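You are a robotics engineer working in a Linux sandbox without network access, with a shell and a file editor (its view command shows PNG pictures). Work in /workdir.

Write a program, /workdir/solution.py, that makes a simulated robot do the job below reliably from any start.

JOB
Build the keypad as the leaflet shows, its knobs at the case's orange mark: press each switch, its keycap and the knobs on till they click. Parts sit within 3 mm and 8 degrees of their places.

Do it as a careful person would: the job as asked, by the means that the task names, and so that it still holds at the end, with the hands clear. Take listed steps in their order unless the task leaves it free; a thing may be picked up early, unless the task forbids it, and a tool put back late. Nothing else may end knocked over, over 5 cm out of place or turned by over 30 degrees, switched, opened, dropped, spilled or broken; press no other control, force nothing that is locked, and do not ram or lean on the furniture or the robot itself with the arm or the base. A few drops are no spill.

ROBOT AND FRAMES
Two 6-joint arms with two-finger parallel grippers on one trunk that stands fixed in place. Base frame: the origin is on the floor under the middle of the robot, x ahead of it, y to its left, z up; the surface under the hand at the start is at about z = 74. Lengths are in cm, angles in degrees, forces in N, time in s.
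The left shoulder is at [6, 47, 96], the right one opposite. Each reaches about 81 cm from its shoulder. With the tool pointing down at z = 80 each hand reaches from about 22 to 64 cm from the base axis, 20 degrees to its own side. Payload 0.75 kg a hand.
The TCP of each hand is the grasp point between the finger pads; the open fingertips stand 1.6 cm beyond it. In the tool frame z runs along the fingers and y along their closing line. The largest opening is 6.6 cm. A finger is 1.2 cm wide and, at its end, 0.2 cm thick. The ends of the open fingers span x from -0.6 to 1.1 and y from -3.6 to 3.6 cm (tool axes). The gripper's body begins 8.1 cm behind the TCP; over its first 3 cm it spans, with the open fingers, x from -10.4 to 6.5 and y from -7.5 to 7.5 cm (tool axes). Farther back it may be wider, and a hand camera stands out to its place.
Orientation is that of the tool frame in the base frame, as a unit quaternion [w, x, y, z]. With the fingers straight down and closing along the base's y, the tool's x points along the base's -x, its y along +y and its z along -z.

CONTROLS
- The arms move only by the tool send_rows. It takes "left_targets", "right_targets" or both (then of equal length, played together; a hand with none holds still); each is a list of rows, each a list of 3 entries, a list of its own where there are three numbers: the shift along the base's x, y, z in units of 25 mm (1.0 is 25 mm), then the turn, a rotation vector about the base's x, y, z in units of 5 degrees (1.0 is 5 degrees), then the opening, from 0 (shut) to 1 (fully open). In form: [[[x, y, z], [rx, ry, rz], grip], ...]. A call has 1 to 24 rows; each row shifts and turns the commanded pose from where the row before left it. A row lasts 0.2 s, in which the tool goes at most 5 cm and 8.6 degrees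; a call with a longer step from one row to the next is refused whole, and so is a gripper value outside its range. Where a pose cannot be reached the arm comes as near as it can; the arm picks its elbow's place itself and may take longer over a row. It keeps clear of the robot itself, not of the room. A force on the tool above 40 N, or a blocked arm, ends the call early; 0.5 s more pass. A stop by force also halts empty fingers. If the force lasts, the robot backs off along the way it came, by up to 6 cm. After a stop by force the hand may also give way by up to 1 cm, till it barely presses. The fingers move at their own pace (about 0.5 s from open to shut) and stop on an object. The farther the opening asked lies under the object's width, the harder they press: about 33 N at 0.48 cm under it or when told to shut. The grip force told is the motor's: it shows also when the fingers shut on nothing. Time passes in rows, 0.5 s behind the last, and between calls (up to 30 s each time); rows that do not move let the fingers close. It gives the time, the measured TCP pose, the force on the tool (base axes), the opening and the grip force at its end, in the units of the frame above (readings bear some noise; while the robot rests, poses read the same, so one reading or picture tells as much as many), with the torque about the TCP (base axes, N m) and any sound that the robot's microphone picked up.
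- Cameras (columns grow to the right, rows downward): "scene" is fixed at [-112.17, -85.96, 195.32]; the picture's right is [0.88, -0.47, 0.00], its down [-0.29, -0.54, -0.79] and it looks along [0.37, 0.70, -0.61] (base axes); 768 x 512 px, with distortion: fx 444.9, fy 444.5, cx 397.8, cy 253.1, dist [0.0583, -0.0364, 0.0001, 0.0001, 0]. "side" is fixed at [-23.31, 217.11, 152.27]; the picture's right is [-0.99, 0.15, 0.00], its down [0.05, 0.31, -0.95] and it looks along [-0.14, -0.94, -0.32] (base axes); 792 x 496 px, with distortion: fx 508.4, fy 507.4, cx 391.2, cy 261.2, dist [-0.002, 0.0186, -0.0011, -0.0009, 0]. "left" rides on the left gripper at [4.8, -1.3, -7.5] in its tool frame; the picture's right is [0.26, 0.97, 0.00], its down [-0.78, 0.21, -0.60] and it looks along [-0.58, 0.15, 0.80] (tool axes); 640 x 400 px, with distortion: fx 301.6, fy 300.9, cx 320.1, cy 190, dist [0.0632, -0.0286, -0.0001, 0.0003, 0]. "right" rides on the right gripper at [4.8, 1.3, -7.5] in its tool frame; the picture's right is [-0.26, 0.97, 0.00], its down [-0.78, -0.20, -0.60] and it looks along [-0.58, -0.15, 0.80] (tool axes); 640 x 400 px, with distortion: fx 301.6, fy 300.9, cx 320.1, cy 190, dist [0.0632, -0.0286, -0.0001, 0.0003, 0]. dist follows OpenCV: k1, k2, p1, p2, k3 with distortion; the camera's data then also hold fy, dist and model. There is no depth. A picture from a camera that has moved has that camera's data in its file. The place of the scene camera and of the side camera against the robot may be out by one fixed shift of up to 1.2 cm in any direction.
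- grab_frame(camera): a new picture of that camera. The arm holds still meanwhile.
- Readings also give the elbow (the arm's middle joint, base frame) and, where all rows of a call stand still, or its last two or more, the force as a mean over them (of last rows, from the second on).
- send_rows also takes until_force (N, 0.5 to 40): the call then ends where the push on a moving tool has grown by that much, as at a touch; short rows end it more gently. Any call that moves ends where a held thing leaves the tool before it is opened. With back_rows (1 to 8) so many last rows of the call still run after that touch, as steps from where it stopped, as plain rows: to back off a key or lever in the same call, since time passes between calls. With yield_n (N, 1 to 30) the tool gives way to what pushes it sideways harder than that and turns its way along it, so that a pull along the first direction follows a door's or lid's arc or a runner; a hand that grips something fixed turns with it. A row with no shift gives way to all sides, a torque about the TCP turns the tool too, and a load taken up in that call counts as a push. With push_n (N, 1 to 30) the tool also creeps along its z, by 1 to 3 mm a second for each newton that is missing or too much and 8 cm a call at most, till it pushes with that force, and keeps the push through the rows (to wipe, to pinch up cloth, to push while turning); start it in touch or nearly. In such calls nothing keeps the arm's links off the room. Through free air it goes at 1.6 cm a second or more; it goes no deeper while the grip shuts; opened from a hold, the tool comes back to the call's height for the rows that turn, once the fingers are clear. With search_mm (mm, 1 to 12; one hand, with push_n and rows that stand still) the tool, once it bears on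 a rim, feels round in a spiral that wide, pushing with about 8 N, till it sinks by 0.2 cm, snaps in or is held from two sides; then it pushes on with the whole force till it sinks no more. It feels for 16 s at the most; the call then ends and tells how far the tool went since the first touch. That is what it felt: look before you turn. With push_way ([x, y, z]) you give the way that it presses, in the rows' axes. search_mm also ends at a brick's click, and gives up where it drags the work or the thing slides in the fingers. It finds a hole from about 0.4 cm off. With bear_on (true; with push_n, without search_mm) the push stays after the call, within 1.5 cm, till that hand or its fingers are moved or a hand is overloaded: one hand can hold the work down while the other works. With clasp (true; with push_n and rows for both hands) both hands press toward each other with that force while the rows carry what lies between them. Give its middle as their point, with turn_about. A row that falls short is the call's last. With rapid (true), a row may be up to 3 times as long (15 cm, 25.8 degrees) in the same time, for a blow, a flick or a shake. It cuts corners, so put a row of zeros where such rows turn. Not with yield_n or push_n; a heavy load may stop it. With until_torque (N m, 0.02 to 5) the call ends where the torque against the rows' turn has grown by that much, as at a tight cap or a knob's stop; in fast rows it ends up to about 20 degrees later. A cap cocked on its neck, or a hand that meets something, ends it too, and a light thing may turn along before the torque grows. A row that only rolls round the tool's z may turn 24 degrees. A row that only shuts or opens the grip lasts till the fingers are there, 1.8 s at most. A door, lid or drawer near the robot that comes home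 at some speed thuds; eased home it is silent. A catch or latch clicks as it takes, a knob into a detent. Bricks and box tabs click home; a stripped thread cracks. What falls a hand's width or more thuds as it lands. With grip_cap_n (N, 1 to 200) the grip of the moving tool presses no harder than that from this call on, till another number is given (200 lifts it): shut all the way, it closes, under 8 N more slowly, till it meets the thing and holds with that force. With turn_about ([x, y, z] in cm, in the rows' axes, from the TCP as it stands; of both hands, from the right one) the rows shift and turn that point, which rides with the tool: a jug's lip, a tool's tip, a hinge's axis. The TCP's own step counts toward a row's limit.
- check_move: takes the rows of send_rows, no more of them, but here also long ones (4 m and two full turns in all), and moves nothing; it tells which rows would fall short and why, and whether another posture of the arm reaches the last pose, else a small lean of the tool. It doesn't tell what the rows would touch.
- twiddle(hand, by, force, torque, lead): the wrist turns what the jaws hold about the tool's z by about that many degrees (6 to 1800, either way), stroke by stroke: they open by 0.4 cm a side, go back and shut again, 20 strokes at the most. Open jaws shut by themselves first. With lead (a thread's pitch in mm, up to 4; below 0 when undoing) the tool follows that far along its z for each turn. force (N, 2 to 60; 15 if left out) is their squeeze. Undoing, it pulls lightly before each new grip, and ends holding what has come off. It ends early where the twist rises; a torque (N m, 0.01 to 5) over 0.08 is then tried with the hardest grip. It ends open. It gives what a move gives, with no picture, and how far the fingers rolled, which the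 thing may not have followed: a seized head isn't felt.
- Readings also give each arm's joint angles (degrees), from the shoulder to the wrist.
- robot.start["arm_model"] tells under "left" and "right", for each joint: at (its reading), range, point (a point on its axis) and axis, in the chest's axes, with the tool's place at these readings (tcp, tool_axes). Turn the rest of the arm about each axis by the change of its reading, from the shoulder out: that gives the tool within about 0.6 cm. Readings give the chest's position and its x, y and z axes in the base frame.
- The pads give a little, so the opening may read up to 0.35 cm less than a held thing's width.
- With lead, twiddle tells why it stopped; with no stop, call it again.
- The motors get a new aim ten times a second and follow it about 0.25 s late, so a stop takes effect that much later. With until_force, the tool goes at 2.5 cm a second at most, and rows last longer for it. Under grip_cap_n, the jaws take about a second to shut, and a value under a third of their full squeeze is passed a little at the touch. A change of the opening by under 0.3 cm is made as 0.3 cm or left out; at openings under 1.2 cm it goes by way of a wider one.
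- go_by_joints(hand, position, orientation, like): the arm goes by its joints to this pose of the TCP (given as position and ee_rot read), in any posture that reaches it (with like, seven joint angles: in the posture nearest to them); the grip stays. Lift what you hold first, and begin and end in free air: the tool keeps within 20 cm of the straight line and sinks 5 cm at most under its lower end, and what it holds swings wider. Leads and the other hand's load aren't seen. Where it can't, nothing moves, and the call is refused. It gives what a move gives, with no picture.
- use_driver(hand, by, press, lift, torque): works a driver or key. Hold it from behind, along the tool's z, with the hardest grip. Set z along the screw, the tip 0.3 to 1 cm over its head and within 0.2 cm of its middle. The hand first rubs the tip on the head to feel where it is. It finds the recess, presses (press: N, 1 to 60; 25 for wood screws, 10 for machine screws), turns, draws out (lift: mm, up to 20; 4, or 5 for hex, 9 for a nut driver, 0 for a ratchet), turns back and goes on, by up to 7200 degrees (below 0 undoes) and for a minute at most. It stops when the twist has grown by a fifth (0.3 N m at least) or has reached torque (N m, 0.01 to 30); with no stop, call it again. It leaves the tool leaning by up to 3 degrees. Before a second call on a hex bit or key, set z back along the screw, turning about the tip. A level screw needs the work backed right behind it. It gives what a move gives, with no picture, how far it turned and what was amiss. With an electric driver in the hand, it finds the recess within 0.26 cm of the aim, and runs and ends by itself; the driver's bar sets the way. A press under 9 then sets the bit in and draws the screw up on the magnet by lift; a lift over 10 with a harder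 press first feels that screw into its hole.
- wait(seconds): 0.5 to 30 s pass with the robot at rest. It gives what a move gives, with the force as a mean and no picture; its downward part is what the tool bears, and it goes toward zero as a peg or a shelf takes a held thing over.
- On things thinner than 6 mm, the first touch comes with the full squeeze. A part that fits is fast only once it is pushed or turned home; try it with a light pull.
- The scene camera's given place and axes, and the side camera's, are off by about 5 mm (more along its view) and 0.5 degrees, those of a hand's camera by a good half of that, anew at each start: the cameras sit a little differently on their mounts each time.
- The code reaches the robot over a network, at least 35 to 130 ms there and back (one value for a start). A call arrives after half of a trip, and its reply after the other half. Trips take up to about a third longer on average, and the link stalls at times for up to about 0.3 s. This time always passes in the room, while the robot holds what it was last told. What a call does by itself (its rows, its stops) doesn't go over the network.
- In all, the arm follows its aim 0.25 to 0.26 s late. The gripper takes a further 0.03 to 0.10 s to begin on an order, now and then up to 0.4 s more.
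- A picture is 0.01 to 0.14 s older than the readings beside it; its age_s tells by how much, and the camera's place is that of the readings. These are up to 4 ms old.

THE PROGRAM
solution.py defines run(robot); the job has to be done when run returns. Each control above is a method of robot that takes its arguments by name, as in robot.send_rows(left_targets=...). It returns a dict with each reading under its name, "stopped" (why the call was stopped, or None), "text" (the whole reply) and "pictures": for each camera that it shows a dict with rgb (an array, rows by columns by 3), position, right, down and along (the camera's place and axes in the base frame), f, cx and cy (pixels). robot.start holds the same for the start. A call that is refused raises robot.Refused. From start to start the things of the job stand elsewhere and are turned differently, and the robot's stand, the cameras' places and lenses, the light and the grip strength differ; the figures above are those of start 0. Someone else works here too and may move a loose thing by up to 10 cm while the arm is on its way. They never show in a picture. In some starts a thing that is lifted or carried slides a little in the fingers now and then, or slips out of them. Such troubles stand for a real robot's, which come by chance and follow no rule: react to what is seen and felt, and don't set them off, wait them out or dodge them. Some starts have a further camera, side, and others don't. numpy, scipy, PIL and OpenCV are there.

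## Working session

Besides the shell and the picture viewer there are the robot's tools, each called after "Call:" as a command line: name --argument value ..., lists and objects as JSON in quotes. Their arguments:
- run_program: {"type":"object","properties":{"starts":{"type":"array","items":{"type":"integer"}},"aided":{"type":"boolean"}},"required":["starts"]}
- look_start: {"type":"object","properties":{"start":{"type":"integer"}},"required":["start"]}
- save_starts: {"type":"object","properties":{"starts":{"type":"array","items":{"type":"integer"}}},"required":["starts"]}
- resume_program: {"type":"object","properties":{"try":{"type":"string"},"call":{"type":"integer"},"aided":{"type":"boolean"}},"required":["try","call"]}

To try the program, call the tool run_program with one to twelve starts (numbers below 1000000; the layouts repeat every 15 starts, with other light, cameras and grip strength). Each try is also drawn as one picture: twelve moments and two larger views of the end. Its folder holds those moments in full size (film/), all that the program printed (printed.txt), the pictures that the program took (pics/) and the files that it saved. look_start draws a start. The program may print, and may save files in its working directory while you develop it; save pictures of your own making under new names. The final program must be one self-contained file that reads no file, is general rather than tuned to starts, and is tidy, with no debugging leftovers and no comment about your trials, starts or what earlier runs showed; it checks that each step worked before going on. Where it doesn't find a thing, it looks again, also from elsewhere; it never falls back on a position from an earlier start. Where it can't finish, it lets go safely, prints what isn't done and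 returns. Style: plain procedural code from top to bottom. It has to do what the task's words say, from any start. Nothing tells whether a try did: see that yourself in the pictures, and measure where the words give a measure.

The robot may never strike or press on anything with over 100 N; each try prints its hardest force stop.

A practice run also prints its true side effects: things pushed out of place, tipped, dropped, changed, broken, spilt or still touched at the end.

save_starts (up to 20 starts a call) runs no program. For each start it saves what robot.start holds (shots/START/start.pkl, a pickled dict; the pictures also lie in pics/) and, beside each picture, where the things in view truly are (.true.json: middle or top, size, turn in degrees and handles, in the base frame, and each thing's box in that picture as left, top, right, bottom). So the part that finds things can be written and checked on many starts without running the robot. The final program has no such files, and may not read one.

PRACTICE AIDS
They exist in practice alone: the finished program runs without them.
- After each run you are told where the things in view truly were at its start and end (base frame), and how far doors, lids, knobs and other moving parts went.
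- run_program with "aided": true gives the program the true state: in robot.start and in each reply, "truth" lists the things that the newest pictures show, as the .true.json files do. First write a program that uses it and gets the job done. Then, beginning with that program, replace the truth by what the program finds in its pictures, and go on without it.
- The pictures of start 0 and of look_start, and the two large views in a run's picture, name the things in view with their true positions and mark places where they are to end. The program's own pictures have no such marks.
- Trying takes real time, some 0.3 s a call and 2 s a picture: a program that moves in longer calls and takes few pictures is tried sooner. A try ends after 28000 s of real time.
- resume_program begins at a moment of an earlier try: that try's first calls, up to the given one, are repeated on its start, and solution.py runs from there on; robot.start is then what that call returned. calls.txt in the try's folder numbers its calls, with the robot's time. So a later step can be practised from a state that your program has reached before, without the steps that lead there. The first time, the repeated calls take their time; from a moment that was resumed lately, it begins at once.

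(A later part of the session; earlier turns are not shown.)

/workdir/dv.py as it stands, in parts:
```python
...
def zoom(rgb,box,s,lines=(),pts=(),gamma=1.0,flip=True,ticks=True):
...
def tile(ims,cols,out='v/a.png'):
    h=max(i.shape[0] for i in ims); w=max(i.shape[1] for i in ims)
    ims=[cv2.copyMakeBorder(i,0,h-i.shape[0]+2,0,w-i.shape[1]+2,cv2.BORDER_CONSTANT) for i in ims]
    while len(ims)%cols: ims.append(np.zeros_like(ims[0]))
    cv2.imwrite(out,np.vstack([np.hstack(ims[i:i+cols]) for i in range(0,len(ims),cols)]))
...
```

Call:
run_program --starts '[202,203,204,205,206,207,208,209,210,211,212,213]'

```text
start 202: the program ran to its end; ended at 3458 s after 2077 calls; force stops 0; side effects: none; picture: runs/061_start202/film.png
truly, at the start (base frame, cm): keypad case middle [51.0, 18.0, 75.1], turned 89.0 degrees; keypad board middle [46.5, 42.3, 76.7], turned -97.0 degrees; switch plate middle [54.4, 41.4, 76.0], turned -97.0 degrees; red key switch middle [58.1, -2.1, 75.6], turned -96.0 degrees; yellow key switch middle [59.2, 8.6, 75.6], turned -96.0 degrees; green key switch middle [57.7, -5.7, 75.6], turned -96.0 degrees; blue key switch middle [58.8, 5.0, 75.6], turned -96.0 degrees; purple key switch middle [58.5, 1.4, 75.6], turned -96.0 degrees; red keycap middle [45.1, -2.9, 74.5], turned -95.0 degrees; yellow keycap middle [36.6, -9.8, 74.5], turned -40.0 degrees; green keycap middle [40.6, 4.8, 74.5], turned 72.0 degrees; blue keycap middle [53.4, -15.4, 74.5], turned 144.0 degrees; purple keycap middle [40.9, -6.4, 74.5], turned -128.0 degrees; brass knob middle [31.3, -3.7, 74.8], turned -163.0 degrees; brass knob middle [43.6, -10.5, 74.8], turned 12.0 degrees; switch holder middle [58.5, 1.4, 74.4], turned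 -96.0 degrees
truly, at the end (base frame, cm): keypad case middle [28.7, 10.2, 75.1], turned 102.0 degrees; keypad board middle [29.3, 10.4, 76.8], turned 104.0 degrees; switch plate middle [29.4, 10.4, 76.4], turned 104.0 degrees; red key switch middle [31.1, 3.2, 76.9], turned -75.0 degrees; yellow key switch middle [30.6, 5.3, 76.8], turned 15.0 degrees; green key switch middle [30.0, 7.5, 76.8], turned -166.0 degrees; blue key switch middle [29.5, 9.6, 76.8], turned 14.0 degrees; purple key switch middle [29.0, 11.7, 76.8], turned 14.0 degrees; red keycap middle [30.9, 3.1, 77.9], turned -76.0 degrees; yellow keycap middle [30.3, 5.3, 77.9], turned -76.0 degrees; green keycap middle [29.8, 7.4, 77.9], turned -166.0 degrees; blue keycap middle [29.3, 9.5, 77.9], turned -166.0 degrees; purple keycap middle [28.7, 11.7, 77.9], turned 14.0 degrees; brass knob middle [31.3, -3.7, 74.8], turned -163.0 degrees; brass knob middle [45.1, -29.8, 74.8], turned 67.0 degrees; plate rest middle [50.4, 41.9, 74.9], turned -97.0 degrees
A step failed: the green switch isn't where it was
A step failed: the blue cap isn't where it was
A step failed: the case isn't where it was
A step failed: the case isn't where it was
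A step failed: the case isn't where it was
A step failed: the case isn't where it was
A step failed: the case isn't where it was
A step failed: the case isn't where it was
A step failed: the case isn't where it was
A step failed: the case isn't where it was
A step failed: the case isn't where it was
Not built in: inner knob, outer knob

start 203: the program ran to its end; ended at 1446 s after 898 calls; force stops 0; side effects: none; picture: runs/061_start203/film.png
truly, at the start (base frame, cm): keypad case middle [51.7, 8.7, 75.1], turned -57.0 degrees; keypad board middle [43.8, 34.1, 76.7], turned -65.0 degrees; switch plate middle [51.0, 37.5, 76.0], turned -65.0 degrees; red key switch middle [60.0, -16.3, 75.6], turned -81.0 degrees; yellow key switch middle [58.4, -5.6, 75.6], turned -81.0 degrees; green key switch middle [60.6, -19.9, 75.6], turned -81.0 degrees; blue key switch middle [58.9, -9.2, 75.6], turned -81.0 degrees; purple key switch middle [59.5, -12.8, 75.6], turned -81.0 degrees; red keycap middle [33.4, 1.8, 74.5], turned 9.0 degrees; yellow keycap middle [35.8, -15.0, 74.5], turned -97.0 degrees; green keycap middle [49.7, -5.5, 74.5], turned -121.0 degrees; blue keycap middle [62.0, -26.8, 74.5], turned -165.0 degrees; purple keycap middle [51.5, -22.7, 74.5], turned -97.0 degrees; brass knob middle [40.7, -8.8, 74.8], turned -166.0 degrees; brass knob middle [28.5, -16.9, 74.8], turned 129.0 degrees; plate rest middle [47.4, 35.8, 74.9], turned -65.0 degrees
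truly, at the end (base frame, cm): keypad case middle [30.4, 0.8, 75.1], turned -80.0 degrees; keypad board middle [30.5, 0.8, 76.4], turned -80.0 degrees; switch plate middle [30.5, 0.8, 75.9], turned -80.0 degrees; red key switch middle [29.2, 8.1, 76.4], turned 10.0 degrees; yellow key switch middle [29.6, 6.0, 76.4], turned 9.0 degrees; green key switch middle [30.0, 3.8, 76.4], turned 10.0 degrees; blue key switch middle [30.3, 1.6, 76.4], turned 10.0 degrees; purple key switch middle [30.7, -0.6, 76.4], turned 10.0 degrees; red keycap middle [29.2, 8.1, 77.5], turned -170.0 degrees; yellow keycap middle [29.6, 6.0, 77.5], turned 100.0 degrees; green keycap middle [30.0, 3.8, 77.5], turned -80.0 degrees; blue keycap middle [30.3, 1.6, 77.5], turned -80.0 degrees; purple keycap middle [30.7, -0.6, 77.5], turned 10.0 degrees; brass knob middle [31.7, -6.5, 77.2], turned -157.0 degrees; brass knob middle [31.2, -3.5, 77.2], turned 48.0 degrees; plate rest middle [47.4, 35.8, 74.9], turned -65.0 degrees
The keypad is built.

start 204: the program ran to its end; ended at 1359 s after 862 calls; force stops 0; side effects: none; picture: runs/061_start204/film.png
truly, at the start (base frame, cm): keypad case middle [52.0, 4.7, 75.1], turned -131.0 degrees; keypad board middle [41.8, 28.7, 76.7], turned -93.0 degrees; switch plate middle [49.8, 28.3, 76.0], turned -93.0 degrees; red key switch middle [59.5, -25.1, 75.6], turned -90.0 degrees; yellow key switch middle [59.5, -14.3, 75.6], turned -90.0 degrees; green key switch middle [59.5, -28.7, 75.6], turned -90.0 degrees; blue key switch middle [59.5, -17.9, 75.6], turned -90.0 degrees; purple key switch middle [59.5, -21.5, 75.6], turned -90.0 degrees; red keycap middle [37.6, -12.3, 74.5], turned 46.0 degrees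; yellow keycap middle [49.2, -22.4, 74.5], turned 158.0 degrees; blue keycap middle [43.8, -32.1, 74.5], turned -107.0 degrees; purple keycap middle [46.7, -7.9, 74.5], turned -127.0 degrees; brass knob middle [35.5, -2.7, 74.8], turned -130.0 degrees; brass knob middle [42.5, -12.3, 74.8], turned -166.0 degrees; switch holder middle [59.5, -21.5, 74.4], turned -90.0 degrees
truly, at the end (base frame, cm): keypad case middle [32.7, -2.6, 75.1], turned -179.0 degrees; keypad board middle [32.7, -2.5, 76.4], turned -179.0 degrees; switch plate middle [32.7, -2.6, 75.9], turned -179.0 degrees; red keycap middle [40.1, -2.5, 77.5], turned -179.0 degrees; brass knob middle [28.3, -2.6, 77.2], turned -58.0 degrees; brass knob middle [25.3, -2.6, 77.2], turned 15.0 degrees; plate rest middle [45.8, 28.5, 74.9], turned -93.0 degrees; gold thumb nut middle [46.0, 65.0, 74.6], turned -90.0 degrees; lithium cell middle [53.8, 62.3, 77.6], turned -90.0 degrees; lithium cell middle [53.8, 67.5, 77.6], turned -90.0 degrees; lithium cell middle [59.2, 62.3, 77.6], turned -90.0 degrees; cell block middle [56.5, 67.5, 74.8], turned -90.0 degrees; lithium cell middle [59.2, 67.5, 77.6], turned -90.0 degrees; lithium cell middle [53.8, 72.7, 77.6], turned -90.0 degrees; switch holder middle [59.1, -21.8, 74.4], turned -91.0 degrees; lithium cell middle [59.2, 72.7, 77.6], turned -90.0 degrees
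The keypad is built.

start 205: the program ran to its end; ended at 1246 s after 799 calls; force stops 0; side effects: none; picture: runs/061_start205/film.png
truly, at the start (base frame, cm): keypad case middle [46.3, 3.5, 75.1], turned 147.0 degrees; keypad board middle [52.1, 31.5, 76.7], turned -104.0 degrees; switch plate middle [59.9, 29.7, 76.0], turned -104.0 degrees; red key switch middle [62.5, -23.9, 75.6], turned -89.0 degrees; yellow key switch middle [62.2, -13.1, 75.6], turned -89.0 degrees; green key switch middle [62.5, -27.5, 75.6], turned -89.0 degrees; blue key switch middle [62.3, -16.7, 75.6], turned -89.0 degrees; purple key switch middle [62.4, -20.3, 75.6], turned -89.0 degrees; red keycap middle [56.6, -14.4, 74.5], turned -65.0 degrees; yellow keycap middle [49.5, -18.8, 74.5], turned -26.0 degrees; green keycap middle [47.2, -12.8, 74.5], turned -138.0 degrees; blue keycap middle [45.5, -31.8, 74.5], turned 161.0 degrees; purple keycap middle [51.1, -24.9, 74.5], turned 70.0 degrees; brass knob middle [56.9, -8.3, 74.8], turned -128.0 degrees; brass knob middle [44.9, -22.1, 74.8], turned 122.0 degrees; switch holder middle [62.4, -20.3, 74.4], turned -89.0 degrees
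truly, at the end (base frame, cm): keypad case middle [34.0, -1.8, 75.1], turned 136.0 degrees; keypad board middle [34.0, -1.8, 76.4], turned 136.0 degrees; switch plate middle [34.0, -1.8, 75.9], turned 136.0 degrees; red key switch middle [39.3, -7.0, 76.4], turned 46.0 degrees; yellow key switch middle [37.8, -5.4, 76.4], turned 47.0 degrees; green key switch middle [36.2, -3.9, 76.4], turned 46.0 degrees; blue key switch middle [34.6, -2.4, 76.4], turned 46.0 degrees; purple key switch middle [33.0, -0.8, 76.4], turned 46.0 degrees; red keycap middle [39.3, -7.0, 77.5], turned 45.0 degrees; yellow keycap middle [37.8, -5.4, 77.5], turned 46.0 degrees; green keycap middle [36.2, -3.9, 77.5], turned -134.0 degrees; blue keycap middle [34.6, -2.4, 77.5], turned 136.0 degrees; purple keycap middle [33.0, -0.8, 77.5], turned 136.0 degrees; brass knob middle [30.9, 1.3, 77.2], turned -22.0 degrees; brass knob middle [28.7, 3.3, 77.2], turned 79.0 degrees; lithium cell middle [53.8, 62.3, 77.6], turned -90.0 degrees
The keypad is built.

start 206: the program ran to its end; ended at 1356 s after 830 calls; force stops 0; side effects: none; picture: runs/061_start206/film.png
truly, at the start (base frame, cm): keypad case middle [52.7, 14.5, 75.1], turned 165.0 degrees; keypad board middle [40.2, 35.2, 76.7], turned -96.0 degrees; switch plate middle [48.2, 34.3, 76.0], turned -96.0 degrees; red key switch middle [60.2, -22.4, 75.6], turned -86.0 degrees; yellow key switch middle [59.6, -11.6, 75.6], turned -86.0 degrees; green key switch middle [60.5, -26.0, 75.6], turned -86.0 degrees; blue key switch middle [59.8, -15.2, 75.6], turned -86.0 degrees; purple key switch middle [60.0, -18.8, 75.6], turned -86.0 degrees; red keycap middle [37.5, -6.9, 74.5], turned -173.0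 degrees; yellow keycap middle [46.9, -19.7, 74.5], turned 107.0 degrees; green keycap middle [55.1, 5.8, 74.5], turned 128.0 degrees; blue keycap middle [61.9, -31.8, 74.5], turned 113.0 degrees; purple keycap middle [51.9, -5.2, 74.5], turned 107.0 degrees; brass knob middle [40.2, 1.7, 74.8], turned -9.0 degrees; brass knob middle [41.2, -14.3, 74.8], turned -11.0 degrees; plate rest middle [44.2, 34.7, 74.9], turned -96.0 degrees
truly, at the end (base frame, cm): keypad case middle [29.5, 3.8, 75.1], turned -100.0 degrees; keypad board middle [29.5, 3.8, 76.4], turned -100.0 degrees; switch plate middle [29.5, 3.8, 75.9], turned -100.0 degrees; red key switch middle [30.8, 11.0, 76.4], turned -10.0 degrees; yellow key switch middle [30.4, 8.9, 76.4], turned -11.0 degrees; green key switch middle [30.1, 6.7, 76.4], turned -8.0 degrees; blue key switch middle [29.7, 4.5, 76.4], turned -10.0 degrees; purple key switch middle [29.3, 2.4, 76.4], turned -10.0 degrees; red keycap middle [30.8, 11.0, 77.5], turned -11.0 degrees; yellow keycap middle [30.4, 8.9, 77.5], turned 80.0 degrees; green keycap middle [30.1, 6.7, 77.5], turned -101.0 degrees; blue keycap middle [29.7, 4.5, 77.5], turned 170.0 degrees; purple keycap middle [29.3, 2.4, 77.5], turned 170.0 degrees; brass knob middle [28.3, -3.5, 77.2], turned -19.0 degrees; brass knob middle [28.8, -0.6, 77.2], turned -21.0 degrees; plate rest middle [44.2, 34.7, 74.9], turned -96.0 degrees
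The keypad is built.

start 207: the program ran to its end; ended at 1282 s after 804 calls; force stops 1, the hardest at 40 N; side effects: none; picture: runs/061_start207/film.png
truly, at the start (base frame, cm): keypad case middle [43.1, -1.0, 75.1], turned -7.0 degrees; keypad board middle [51.1, 21.1, 76.7], turned -100.0 degrees; switch plate middle [59.0, 19.8, 76.0], turned -100.0 degrees; red key switch middle [62.5, -24.2, 75.6], turned -97.0 degrees; yellow key switch middle [63.9, -13.5, 75.6], turned -97.0 degrees; green key switch middle [62.1, -27.8, 75.6], turned -97.0 degrees; blue key switch middle [63.4, -17.0, 75.6], turned -97.0 degrees; purple key switch middle [63.0, -20.6, 75.6], turned -97.0 degrees; red keycap middle [44.8, -25.1, 74.5], turned 114.0 degrees; yellow keycap middle [55.5, -21.1, 74.5], turned 42.0 degrees; green keycap middle [57.1, -8.1, 74.5], turned -134.0 degrees; blue keycap middle [56.3, -28.2, 74.5], turned 96.0 degrees; purple keycap middle [54.6, -14.2, 74.5], turned 3.0 degrees; brass knob middle [46.5, -18.7, 74.8], turned -127.0 degrees; brass knob middle [39.3, -22.6, 74.8], turned 84.0 degrees; switch holder middle [63.0, -20.6, 74.4], turned -97.0 degrees
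truly, at the end (base frame, cm): keypad case middle [36.3, -4.2, 75.1], turned -32.0 degrees; keypad board middle [36.3, -4.1, 76.4], turned -32.0 degrees; switch plate middle [36.3, -4.1, 75.9], turned -32.0 degrees; red key switch middle [30.0, -0.2, 76.4], turned 58.0 degrees; yellow key switch middle [31.9, -1.4, 76.4], turned 59.0 degrees; green key switch middle [33.8, -2.6, 76.4], turned -121.0 degrees; blue key switch middle [35.6, -3.7, 76.4], turned 58.0 degrees; purple key switch middle [37.5, -4.9, 76.4], turned -122.0 degrees; red keycap middle [30.0, -0.2, 77.5], turned 58.0 degrees; yellow keycap middle [31.9, -1.4, 77.5], turned -31.0 degrees; green keycap middle [33.8, -2.6, 77.5], turned 149.0 degrees; blue keycap middle [35.6, -3.7, 77.5], turned -121.0 degrees; purple keycap middle [37.5, -4.9, 77.5], turned -31.0 degrees; brass knob middle [40.1, -6.5, 77.2], turned -158.0 degrees; brass knob middle [42.6, -8.0, 77.2], turned -129.0 degrees; gold thumb nut middle [46.0, 60.0, 74.6], turned -90.0 degrees
A step failed: stopped in row 3 (right hand): the force on the tool passed its limit at 40 N (the readings are from after the stop); the commanded pose is now the measured one
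The keypad is built.

start 208: the program ran to its end; ended at 1494 s after 927 calls; force stops 0; side effects: none; picture: runs/061_start208/film.png
truly, at the start (base frame, cm): keypad case middle [48.1, 13.2, 75.1], turned -157.0 degrees; keypad board middle [52.1, 35.1, 76.7], turned -83.0 degrees; switch plate middle [60.1, 36.0, 76.0], turned -83.0 degrees; red key switch middle [63.7, -23.3, 75.6], turned -80.0 degrees; yellow key switch middle [61.8, -12.7, 75.6], turned -80.0 degrees; green key switch middle [64.4, -26.9, 75.6], turned -80.0 degrees; blue key switch middle [62.4, -16.2, 75.6], turned -80.0 degrees; purple key switch middle [63.1, -19.8, 75.6], turned -80.0 degrees; red keycap middle [46.5, -14.9, 74.5], turned -161.0 degrees; yellow keycap middle [51.8, -22.6, 74.5], turned 94.0 degrees; green keycap middle [57.1, 1.1, 74.5], turned 81.0 degrees; blue keycap middle [37.4, -26.7, 74.5], turned 109.0 degrees; purple keycap middle [56.5, -21.1, 74.5], turned -105.0 degrees; brass knob middle [40.1, -3.2, 74.8], turned 64.0 degrees; brass knob middle [36.1, -16.6, 74.8], turned 66.0 degrees; switch holder middle [63.1, -19.8, 74.4], turned -80.0 degrees
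truly, at the end (base frame, cm): keypad case middle [31.2, 0.1, 75.1], turned -94.0 degrees; keypad board middle [31.2, 0.1, 76.4], turned -94.0 degrees; switch plate middle [31.2, 0.1, 75.9], turned -94.0 degrees; red key switch middle [31.8, 7.5, 76.4], turned -5.0 degrees; yellow key switch middle [31.6, 5.3, 76.4], turned -5.0 degrees; green key switch middle [31.4, 3.1, 76.4], turned -6.0 degrees; blue key switch middle [31.3, 0.9, 76.4], turned -5.0 degrees; purple key switch middle [31.1, -1.3, 76.4], turned -4.0 degrees; red keycap middle [31.8, 7.5, 77.5], turned 175.0 degrees; yellow keycap middle [31.6, 5.3, 77.5], turned 85.0 degrees; green keycap middle [31.4, 3.1, 77.5], turned -95.0 degrees; blue keycap middle [31.3, 0.9, 77.5], turned -5.0 degrees; purple keycap middle [31.1, -1.3, 77.5], turned -5.0 degrees; brass knob middle [30.6, -7.3, 77.2], turned -121.0 degrees; brass knob middle [30.9, -4.3, 77.2], turned -119.0 degrees; plate rest middle [56.1, 35.5, 74.9], turned -83.0 degrees
A step failed: the case isn't where it was
The keypad is built.

start 209: the program ran to its end; ended at 1412 s after 908 calls; force stops 0; side effects: none; picture: runs/061_start209/film.png
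truly, at the start (base frame, cm): keypad case middle [50.3, 6.9, 75.1], turned -4.0 degrees; keypad board middle [49.5, 37.1, 76.7], turned -101.0 degrees; switch plate middle [57.4, 35.6, 76.0], turned -101.0 degrees; red key switch middle [58.7, -23.5, 75.6], turned -80.0 degrees; yellow key switch middle [56.9, -12.8, 75.6], turned -80.0 degrees; green key switch middle [59.3, -27.0, 75.6], turned -80.0 degrees; blue key switch middle [57.5, -16.4, 75.6], turned -80.0 degrees; purple key switch middle [58.1, -19.9, 75.6], turned -80.0 degrees; red keycap middle [43.3, -2.7, 74.5], turned -167.0 degrees; yellow keycap middle [43.8, -24.5, 74.5], turned 1.0 degrees; blue keycap middle [62.2, -35.4, 74.5], turned 27.0 degrees; purple keycap middle [50.2, -18.8, 74.5], turned 77.0 degrees; brass knob middle [40.9, -9.1, 74.8], turned 175.0 degrees; switch holder middle [58.1, -19.9, 74.4], turned -80.0 degrees; plate rest middle [53.4, 36.4, 74.9], turned -101.0 degrees; leaflet middle [73.3, -4.1, 87.3], turned -92.0 degrees
truly, at the end (base frame, cm): keypad case middle [30.5, 0.4, 75.1], turned 91.0 degrees; keypad board middle [30.5, 0.4, 76.4], turned 91.0 degrees; switch plate middle [30.5, 0.4, 75.9], turned 91.0 degrees; plate rest middle [53.5, 36.4, 74.9], turned -101.0 degrees; gold thumb nut middle [46.0, 70.0, 74.6], turned -90.0 degrees; lithium cell middle [53.8, 67.3, 77.6], turned -90.0 degrees; lithium cell middle [59.2, 67.3, 77.6], turned -90.0 degrees; switch holder middle [57.8, -20.2, 74.4], turned -81.0 degrees; lithium cell middle [53.8, 72.5, 77.6], turned -90.0 degrees; cell block middle [56.5, 72.5, 74.8], turned -90.0 degrees; lithium cell middle [59.2, 72.5, 77.6], turned -90.0 degrees; lithium cell middle [53.8, 77.7, 77.6], turned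 -90.0 degrees
A step failed: the board has left the fingers
A step failed: stopped in row 1 (left hand): the held thing left the tool; the commanded pose is now the measured one
The keypad is built.

start 210: the program ran to its end; ended at 1489 s after 895 calls; force stops 0; side effects: none; picture: runs/061_start210/film.png
truly, at the start (base frame, cm): keypad case middle [50.3, 6.7, 75.1], turned -123.0 degrees; keypad board middle [42.5, 31.4, 76.7], turned -112.0 degrees; switch plate middle [50.0, 28.4, 76.0], turned -112.0 degrees; red key switch middle [60.4, -20.0, 75.6], turned -95.0 degrees; yellow key switch middle [61.3, -9.3, 75.6], turned -95.0 degrees; green key switch middle [60.1, -23.6, 75.6], turned -95.0 degrees; blue key switch middle [61.0, -12.9, 75.6], turned -95.0 degrees; purple key switch middle [60.7, -16.4, 75.6], turned -95.0 degrees; red keycap middle [47.4, -10.3, 74.5], turned 129.0 degrees; yellow keycap middle [51.5, -11.9, 74.5], turned 167.0 degrees; green keycap middle [53.9, -6.9, 74.5], turned -24.0 degrees; blue keycap middle [54.3, -23.0, 74.5], turned 54.0 degrees; purple keycap middle [45.8, -17.0, 74.5], turned -3.0 degrees; brass knob middle [34.6, -15.3, 74.8], turned -86.0 degrees; brass knob middle [36.2, -21.8, 74.8], turned -85.0 degrees; switch holder middle [60.7, -16.4, 74.4], turned -95.0 degrees
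truly, at the end (base frame, cm): keypad case middle [33.3, -2.2, 75.1], turned -42.0 degrees; keypad board middle [33.3, -2.2, 76.4], turned -42.0 degrees; switch plate middle [33.3, -2.2, 75.9], turned -42.0 degrees; red key switch middle [27.8, 2.8, 76.4], turned 48.0 degrees; yellow key switch middle [29.5, 1.3, 76.4], turned 48.0 degrees; green key switch middle [31.1, -0.1, 76.4], turned 48.0 degrees; blue key switch middle [32.7, -1.6, 76.4], turned 48.0 degrees; purple key switch middle [34.4, -3.1, 76.4], turned 48.0 degrees; red keycap middle [27.8, 2.8, 77.5], turned -132.0 degrees; yellow keycap middle [29.5, 1.3, 77.5], turned -132.0 degrees; green keycap middle [31.1, -0.1, 77.5], turned 48.0 degrees; blue keycap middle [32.7, -1.6, 77.5], turned 138.0 degrees; purple keycap middle [34.4, -3.1, 77.5], turned 138.0 degrees; brass knob middle [36.6, -5.1, 77.2], turned 142.0 degrees; brass knob middle [38.8, -7.1, 77.2], turned -127.0 degrees; plate rest middle [46.2, 29.8, 74.9], turned -112.0 degrees
The keypad is built.

start 211: the program ran to its end; ended at 1312 s after 803 calls; force stops 0; side effects: none; picture: runs/061_start211/film.png
truly, at the start (base frame, cm): keypad case middle [55.5, 2.9, 75.1], turned -140.0 degrees; keypad board middle [56.4, 24.7, 76.7], turned -84.0 degrees; switch plate middle [64.3, 25.5, 76.0], turned -84.0 degrees; red key switch middle [57.1, -30.3, 75.6], turned -102.0 degrees; yellow key switch middle [59.4, -19.7, 75.6], turned -102.0 degrees; green key switch middle [56.4, -33.8, 75.6], turned -102.0 degrees; blue key switch middle [58.6, -23.2, 75.6], turned -102.0 degrees; purple key switch middle [57.9, -26.7, 75.6], turned -102.0 degrees; red keycap middle [57.8, -12.5, 74.5], turned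 160.0 degrees; yellow keycap middle [45.5, -19.6, 74.5], turned -68.0 degrees; green keycap middle [52.5, -10.1, 74.5], turned -111.0 degrees; blue keycap middle [36.3, -33.1, 74.5], turned 96.0 degrees; purple keycap middle [42.7, -25.4, 74.5], turned -96.0 degrees; brass knob middle [30.7, -15.4, 74.8], turned -44.0 degrees; brass knob middle [47.1, -26.3, 74.8], turned 28.0 degrees; switch holder middle [57.9, -26.7, 74.4], turned -102.0 degrees
truly, at the end (base frame, cm): keypad case middle [35.1, -6.5, 75.1], turned -45.0 degrees; keypad board middle [35.2, -6.5, 76.4], turned -45.0 degrees; switch plate middle [35.1, -6.4, 75.9], turned -45.0 degrees; red key switch middle [30.0, -1.2, 76.4], turned 45.0 degrees; yellow key switch middle [31.5, -2.8, 76.4], turned 44.0 degrees; green key switch middle [33.0, -4.3, 76.4], turned 45.0 degrees; blue key switch middle [34.6, -5.9, 76.4], turned 44.0 degrees; purple key switch middle [36.1, -7.5, 76.4], turned 44.0 degrees; red keycap middle [30.0, -1.2, 77.5], turned -136.0 degrees; yellow keycap middle [31.5, -2.8, 77.5], turned -136.0 degrees; green keycap middle [33.0, -4.3, 77.5], turned 134.0 degrees; blue keycap middle [34.6, -5.9, 77.5], turned 44.0 degrees; purple keycap middle [36.1, -7.5, 77.5], turned -136.0 degrees; brass knob middle [38.2, -9.6, 77.2], turned -178.0 degrees; brass knob middle [40.3, -11.7, 77.2], turned -17.0 degrees; gold thumb nut middle [46.0, 65.0, 74.6], turned -90.0 degrees
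The keypad is built.

start 212: the program ran to its end; ended at 1376 s after 883 calls; force stops 0; side effects: none; picture: runs/061_start212/film.png
truly, at the start (base frame, cm): keypad case middle [45.5, 9.4, 75.1], turned 164.0 degrees; keypad board middle [39.2, 29.9, 76.7], turned -117.0 degrees; switch plate middle [46.3, 26.3, 76.0], turned -117.0 degrees; red key switch middle [62.4, -20.8, 75.6], turned -83.0 degrees; yellow key switch middle [61.2, -10.1, 75.6], turned -83.0 degrees; green key switch middle [62.8, -24.4, 75.6], turned -83.0 degrees; blue key switch middle [61.6, -13.7, 75.6], turned -83.0 degrees; purple key switch middle [62.0, -17.3, 75.6], turned -83.0 degrees; red keycap middle [46.4, -10.8, 74.5], turned 117.0 degrees; yellow keycap middle [40.6, -14.3, 74.5], turned 93.0 degrees; green keycap middle [55.0, -1.7, 74.5], turned 137.0 degrees; blue keycap middle [53.4, -34.9, 74.5], turned 6.0 degrees; purple keycap middle [52.7, -18.2, 74.5], turned -65.0 degrees; brass knob middle [47.4, -5.9, 74.8], turned -122.0 degrees; brass knob middle [29.5, -14.1, 74.8], turned 138.0 degrees; switch holder middle [62.0, -17.3, 74.4], turned -83.0 degrees
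truly, at the end (base frame, cm): keypad case middle [31.3, 0.1, 75.1], turned 129.0 degrees; keypad board middle [31.3, 0.1, 76.4], turned 129.0 degrees; switch plate middle [31.3, 0.1, 75.9], turned 129.0 degrees; red key switch middle [35.9, -5.7, 76.4], turned -141.0 degrees; yellow key switch middle [34.5, -4.0, 76.4], turned 39.0 degrees; green key switch middle [33.2, -2.2, 76.4], turned 39.0 degrees; blue key switch middle [31.8, -0.5, 76.4], turned 40.0 degrees; purple key switch middle [30.4, 1.2, 76.4], turned 40.0 degrees; red keycap middle [35.9, -5.7, 77.5], turned 128.0 degrees; yellow keycap middle [34.5, -4.0, 77.5], turned -52.0 degrees; green keycap middle [33.2, -2.2, 77.5], turned -141.0 degrees; blue keycap middle [31.8, -0.5, 77.5], turned 39.0 degrees; purple keycap middle [30.4, 1.2, 77.5], turned -51.0 degrees; brass knob middle [26.6, 5.9, 77.2], turned -8.0 degrees; brass knob middle [28.5, 3.5, 77.2], turned 88.0 degrees; plate rest middle [42.8, 28.1, 74.9], turned -117.0 degrees
The keypad is built.

start 213: the program ran to its end; ended at 1417 s after 926 calls; force stops 0; side effects: none; picture: runs/061_start213/film.png
truly, at the start (base frame, cm): keypad case middle [50.0, 12.3, 75.1], turned -28.0 degrees; keypad board middle [36.4, 30.2, 76.7], turned -56.0 degrees; switch plate middle [43.0, 34.8, 76.0], turned -56.0 degrees; red key switch middle [60.2, -20.8, 75.6], turned -93.0 degrees; green key switch middle [60.0, -24.4, 75.6], turned -93.0 degrees; blue key switch middle [60.5, -13.6, 75.6], turned -93.0 degrees; purple key switch middle [60.4, -17.2, 75.6], turned -93.0 degrees; red keycap middle [47.4, -9.7, 74.5], turned 98.0 degrees; yellow keycap middle [44.8, -21.3, 74.5], turned 103.0 degrees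; green keycap middle [58.2, 0.3, 74.5], turned 110.0 degrees; blue keycap middle [47.1, -16.8, 74.5], turned -82.0 degrees; purple keycap middle [39.8, -19.3, 74.5], turned -73.0 degrees; brass knob middle [47.2, -4.1, 74.8], turned -9.0 degrees; brass knob middle [38.9, -4.3, 74.8], turned -19.0 degrees; plate rest middle [39.7, 32.5, 74.9], turned -56.0 degrees; switch holder middle [60.4, -17.2, 74.4], turned -93.0 degrees
truly, at the end (base frame, cm): keypad case middle [30.6, -3.6, 75.1], turned 67.0 degrees; keypad board middle [30.6, -3.6, 76.4], turned 67.0 degrees; switch plate middle [30.6, -3.6, 75.9], turned 67.0 degrees; blue key switch middle [30.3, -4.3, 76.4], turned 157.0 degrees; purple key switch middle [31.1, -2.3, 76.4], turned 157.0 degrees; red keycap middle [27.7, -10.4, 77.5], turned 157.0 degrees; yellow keycap middle [28.6, -8.4, 77.5], turned 157.0 degrees; green keycap middle [29.4, -6.3, 77.5], turned -23.0 degrees; blue keycap middle [30.3, -4.3, 77.5], turned 157.0 degrees; brass knob middle [33.4, 3.3, 77.2], turned 34.0 degrees; brass knob middle [32.2, 0.5, 77.2], turned 138.0 degrees; plate rest middle [39.7, 32.5, 74.9], turned -56.0 degrees; gold thumb nut middle [46.0, 70.0, 74.6], turned -90.0 degrees; lithium cell middle [53.8, 67.3, 77.6], turned -90.0 degrees; lithium cell middle [59.2, 67.3, 77.6], turned -90.0 degrees; lithium cell middle [53.8, 72.5, 77.6], turned -90.0 degrees
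A step failed: the red cap isn't where it was
The keypad is built.
```

```bash
cd /workdir && ls runs/061_start202 && ls runs/061_start202/pics | wc -l && ls runs/061_start202/pics | grep png | tr '\n' ' ' | cut -c1-5000; head -5 runs/061_start202/calls.txt; grep -n -i "snap\|pop\|thud\|click" runs/061_start202/calls.txt | cut -c1-200 | head -40; cat raw.py
```

```text
calls.txt
film
film.png
pics
printed.txt
solution.py
702
000_left.png 000_right.png 000_scene.png 000_side.png 007_left.png 011_left.png 015_left.png 018_left.png 022_left.png 025_left.png 029_left.png 032_left.png 036_left.png 040_left.png 044_left.png 047_left.png 051_left.png 055_left.png 060_right.png 064_right.png 068_right.png 071_right.png 075_right.png 078_right.png 082_right.png 086_right.png 089_right.png 093_right.png 096_right.png 1000_left.png 1005_left.png 100_right.png 1023_left.png 1029_right.png 103_right.png 1042_left.png 1045_left.png 1048_left.png 1051_left.png 1054_left.png 1057_left.png 1060_left.png 1064_right.png 1067_right.png 1070_right.png 1074_right.png 1077_right.png 107_right.png 1080_right.png 1083_right.png 1088_right.png 1092_right.png 1097_right.png 1103_right.png 1112_right.png 1117_right.png 1134_right.png 1141_left.png 1156_left.png 115_left.png 1161_left.png 1177_left.png 1184_right.png 1199_right.png 1204_right.png 1233_right.png 1239_right.png 1259_right.png 125_left.png 1264_right.png 1269_right.png 1274_left.png 1277_left.png 1280_left.png 1283_left.png 1286_left.png 1289_left.png 1292_left.png 1296_right.png 1299_right.png 1302_right.png 1305_right.png 1308_right.png 1312_right.png 1315_right.png 1319_right.png 131_left.png 1328_right.png 1333_right.png 1339_right.png 1359_right.png 1364_right.png 1369_right.png 1375_left.png 1378_left.png 1381_left.png 1384_left.png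 1387_left.png 1390_left.png 1393_left.png 1397_right.png 1400_right.png 1403_right.png 1406_right.png 1409_right.png 1412_right.png 1415_right.png 1420_right.png 1441_right.png 1448_right.png 1454_right.png 1473_right.png 1478_right.png 1483_right.png 1488_left.png 1491_left.png 1494_left.png 1497_left.png 1500_left.png 1503_left.png 1506_left.png 150_left.png 1510_right.png 1514_right.png 1517_right.png 1520_right.png 1523_right.png 1526_right.png 1529_right.png 1533_right.png 1542_right.png 1547_right.png 1553_right.png 156_left.png 1571_right.png 1576_right.png 1581_right.png 1586_left.png 1590_left.png 1593_left.png 1596_left.png 1599_left.png 1602_left.png 1605_left.png 1609_right.png 1612_right.png 1615_right.png 1618_right.png 1621_right.png 1624_right.png 1627_right.png 162_left.png 1631_right.png 1652_right.png 1657_right.png 1663_right.png 1683_right.png 1688_right.png 168_left.png 1693_right.png 1698_left.png 1701_left.png 1704_left.png 1707_left.png 1710_left.png 1713_left.png 1716_left.png 1720_right.png 1723_right.png 1726_right.png 1729_right.png 1732_right.png 1735_right.png 1738_right.png 1742_right.png 1751_right.png 1757_right.png 1763_right.png 1781_right.png 1786_right.png 178_left.png 1791_right.png 1796_left.png 1799_left.png 1802_left.png 1805_left.png 1808_left.png 1811_left.png 1814_left.png 1818_right.png 1821_right.png 1824_right.png 1827_right.png 1830_right.png 1833_right.png 1836_right.png 1840_right.png 1856_right.png 1861_right.png 1867_right.png 1886_right.png 1891_right.png 1896_right.png 1901_left.png 1904_left.png 1907_left.png 190_left.png 1910_left.png 1913_left.png 1916_left.png 1919_left.png 1923_right.png 1926_right.png 1929_right.png 1932_right.png 1935_right.png 1938_right.png 1941_right.png 1946_right.png 1961_right.png 1966_right.png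 196_left.png 1972_right.png 1991_right.png 1996_right.png 2001_right.png 2006_left.png 2009_left.png 2012_left.png 2015_left.png 2018_left.png 201_left.png 2021_left.png 2024_left.png 2028_right.png 2031_right.png 2034_right.png 2037_right.png 2040_right.png 2043_right.png 2047_right.png 2052_right.png 2067_right.png 2073_right.png 2079_right.png 208_left.png 2098_right.png 2103_right.png 2108_right.png 2113_left.png 2116_left.png 2119_left.png 2122_left.png 2125_left.png 2128_left.png 2131_left.png 2135_right.png 2138_right.png 2141_right.png 2145_right.png 2148_right.png 2151_right.png 2154_right.png 218_left.png 222_left.png 227_left.png 246_left.png 251_left.png 257_left.png 262_left.png 269_left.png 278_left.png 283_left.png 287_left.png 305_left.png 310_left.png 317_right.png 333_right.png 338_right.png 355_right.png 360_right.png 376_right.png 383_left.png 418_left.png 423_left.png 453_left.png 458_left.png 472_left.png 480_right.png 494_left.png 497_left.png 501_left.png 504_left.png 507_left.png 510_left.png 513_left.png 517_right.png 520_right.png 523_right.png 526_right.png 530_right.png 533_right.png 536_right.png 541_right.png 545_right.png 550_right.png 556_right.png 565_right.png 571_right.png 598_right.png 602_right.png 608_right.png 614_right.png 636_right.png 641_right.png 659_right.png 663_right.png 669_right.png 674_right.png 683_right.png 688_right.png 709_right.png 713_right.png 718_right.png 724_right.png 733_right.png 739_right.png 755_right.png 761_left.png 778_left.png 784_left.png 799_left.png 804_left.png 821_left.png 826_left.png 841_left.png 846_left.png 861_left.png 867_left.png 882_left.png 887_left.png 903_left.png 910_right.png 925_right.png 930_right.png 947_right.png 952_right.png 961_right.png 967_right.png 985_right.png 991_left.png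 
1 0.9 s go_by_joints
2 1.8 s go_by_joints
3 5.5 s send_rows
4 9.4 s send_rows
5 10.4 s wait
# python pp.py RUN cols width id id ... : raw pictures of a run
import sys,glob,cv2,numpy as np
from dv import zoom,tile
ims=[]
for i in sys.argv[4:]:
    f=glob.glob(f'runs/{sys.argv[1]}/pics/{int(i):03d}_*.png')[0]
    im=zoom(cv2.imread(f)[...,::-1].copy(),(0,0,640,400),int(sys.argv[3])/int(sys.argv[2])/640,gamma=.75,ticks=False); cv2.putText(im,i,(4,16),0,.5,(0,255,255)); ims.append(im)
tile(ims,int(sys.argv[2]))
```

View /workdir/runs/061_start202/film.png

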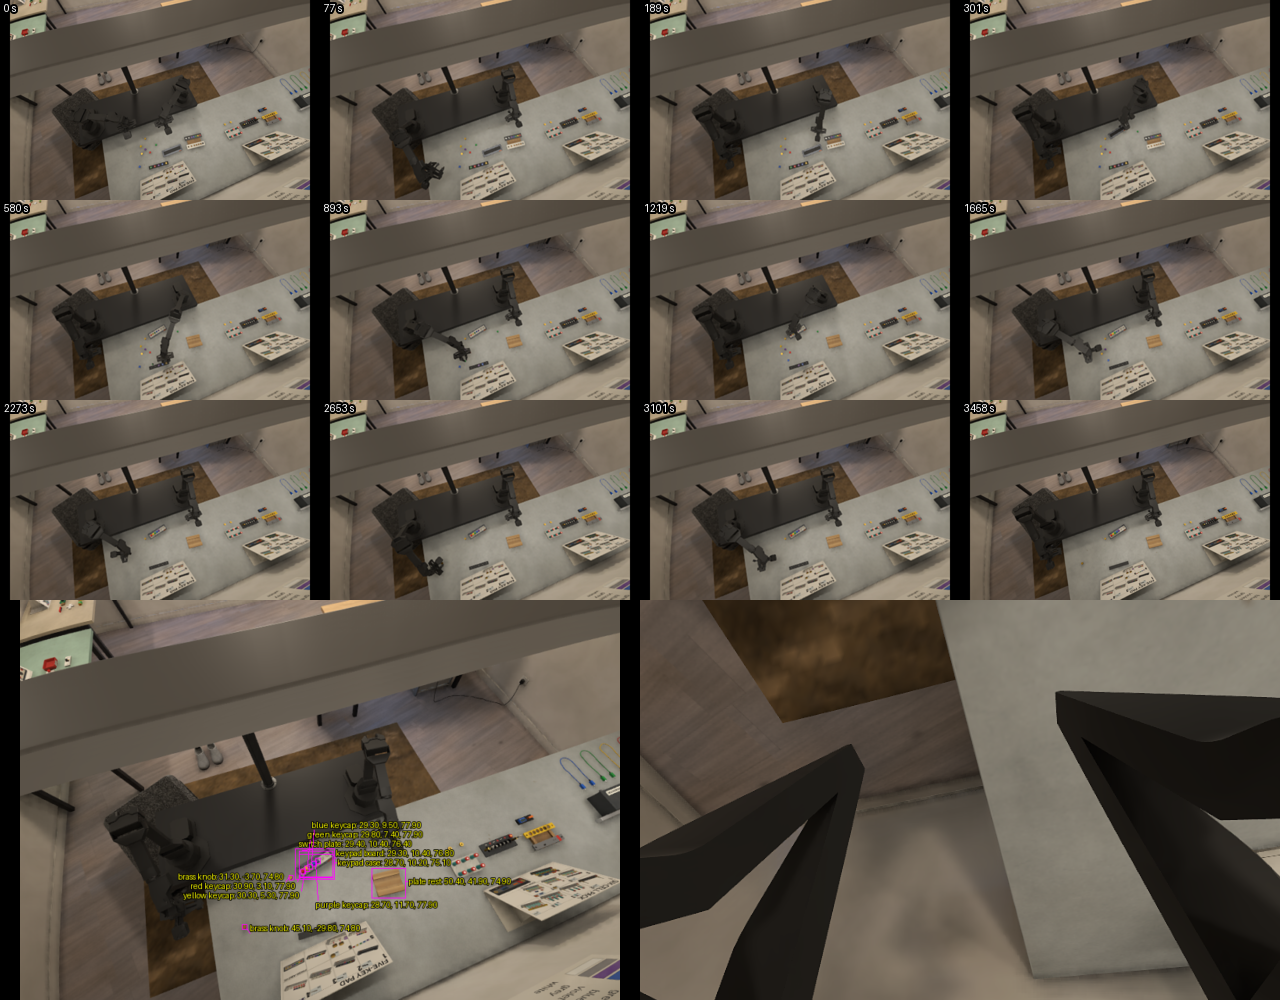

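```bash
cd /workdir && cat > raw2.py <<'E'
# python raw2.py RUN cols width x0,y0,x1,y1 ids
import sys,glob,cv2,numpy as np
from dv import zoom,tile
ims=[]
box=tuple(int(v) for v in sys.argv[4].split(','))
for i in sys.argv[5:]:
    f=glob.glob(f'runs/{sys.argv[1]}/pics/{int(i):03d}_*.png')[0]
    im=cv2.imread(f)[...,::-1].copy()
    im=zoom(im,box,int(sys.argv[3])/int(sys.argv[2])/(box[2]-box[0]),gamma=.75,ticks=False); cv2.putText(im,f.split('/')[-1][:-4],(4,16),0,.5,(0,255,255)); ims.append(im)
tile(ims,int(sys.argv[2]))
E
python raw2.py 061_start202 3 1500 0,0,960,600 1117 1134 1141 1156 1161 1177 1184 1199 1204 1233 1239 1259 1264 1269 1274
```

```text
(no output)
```

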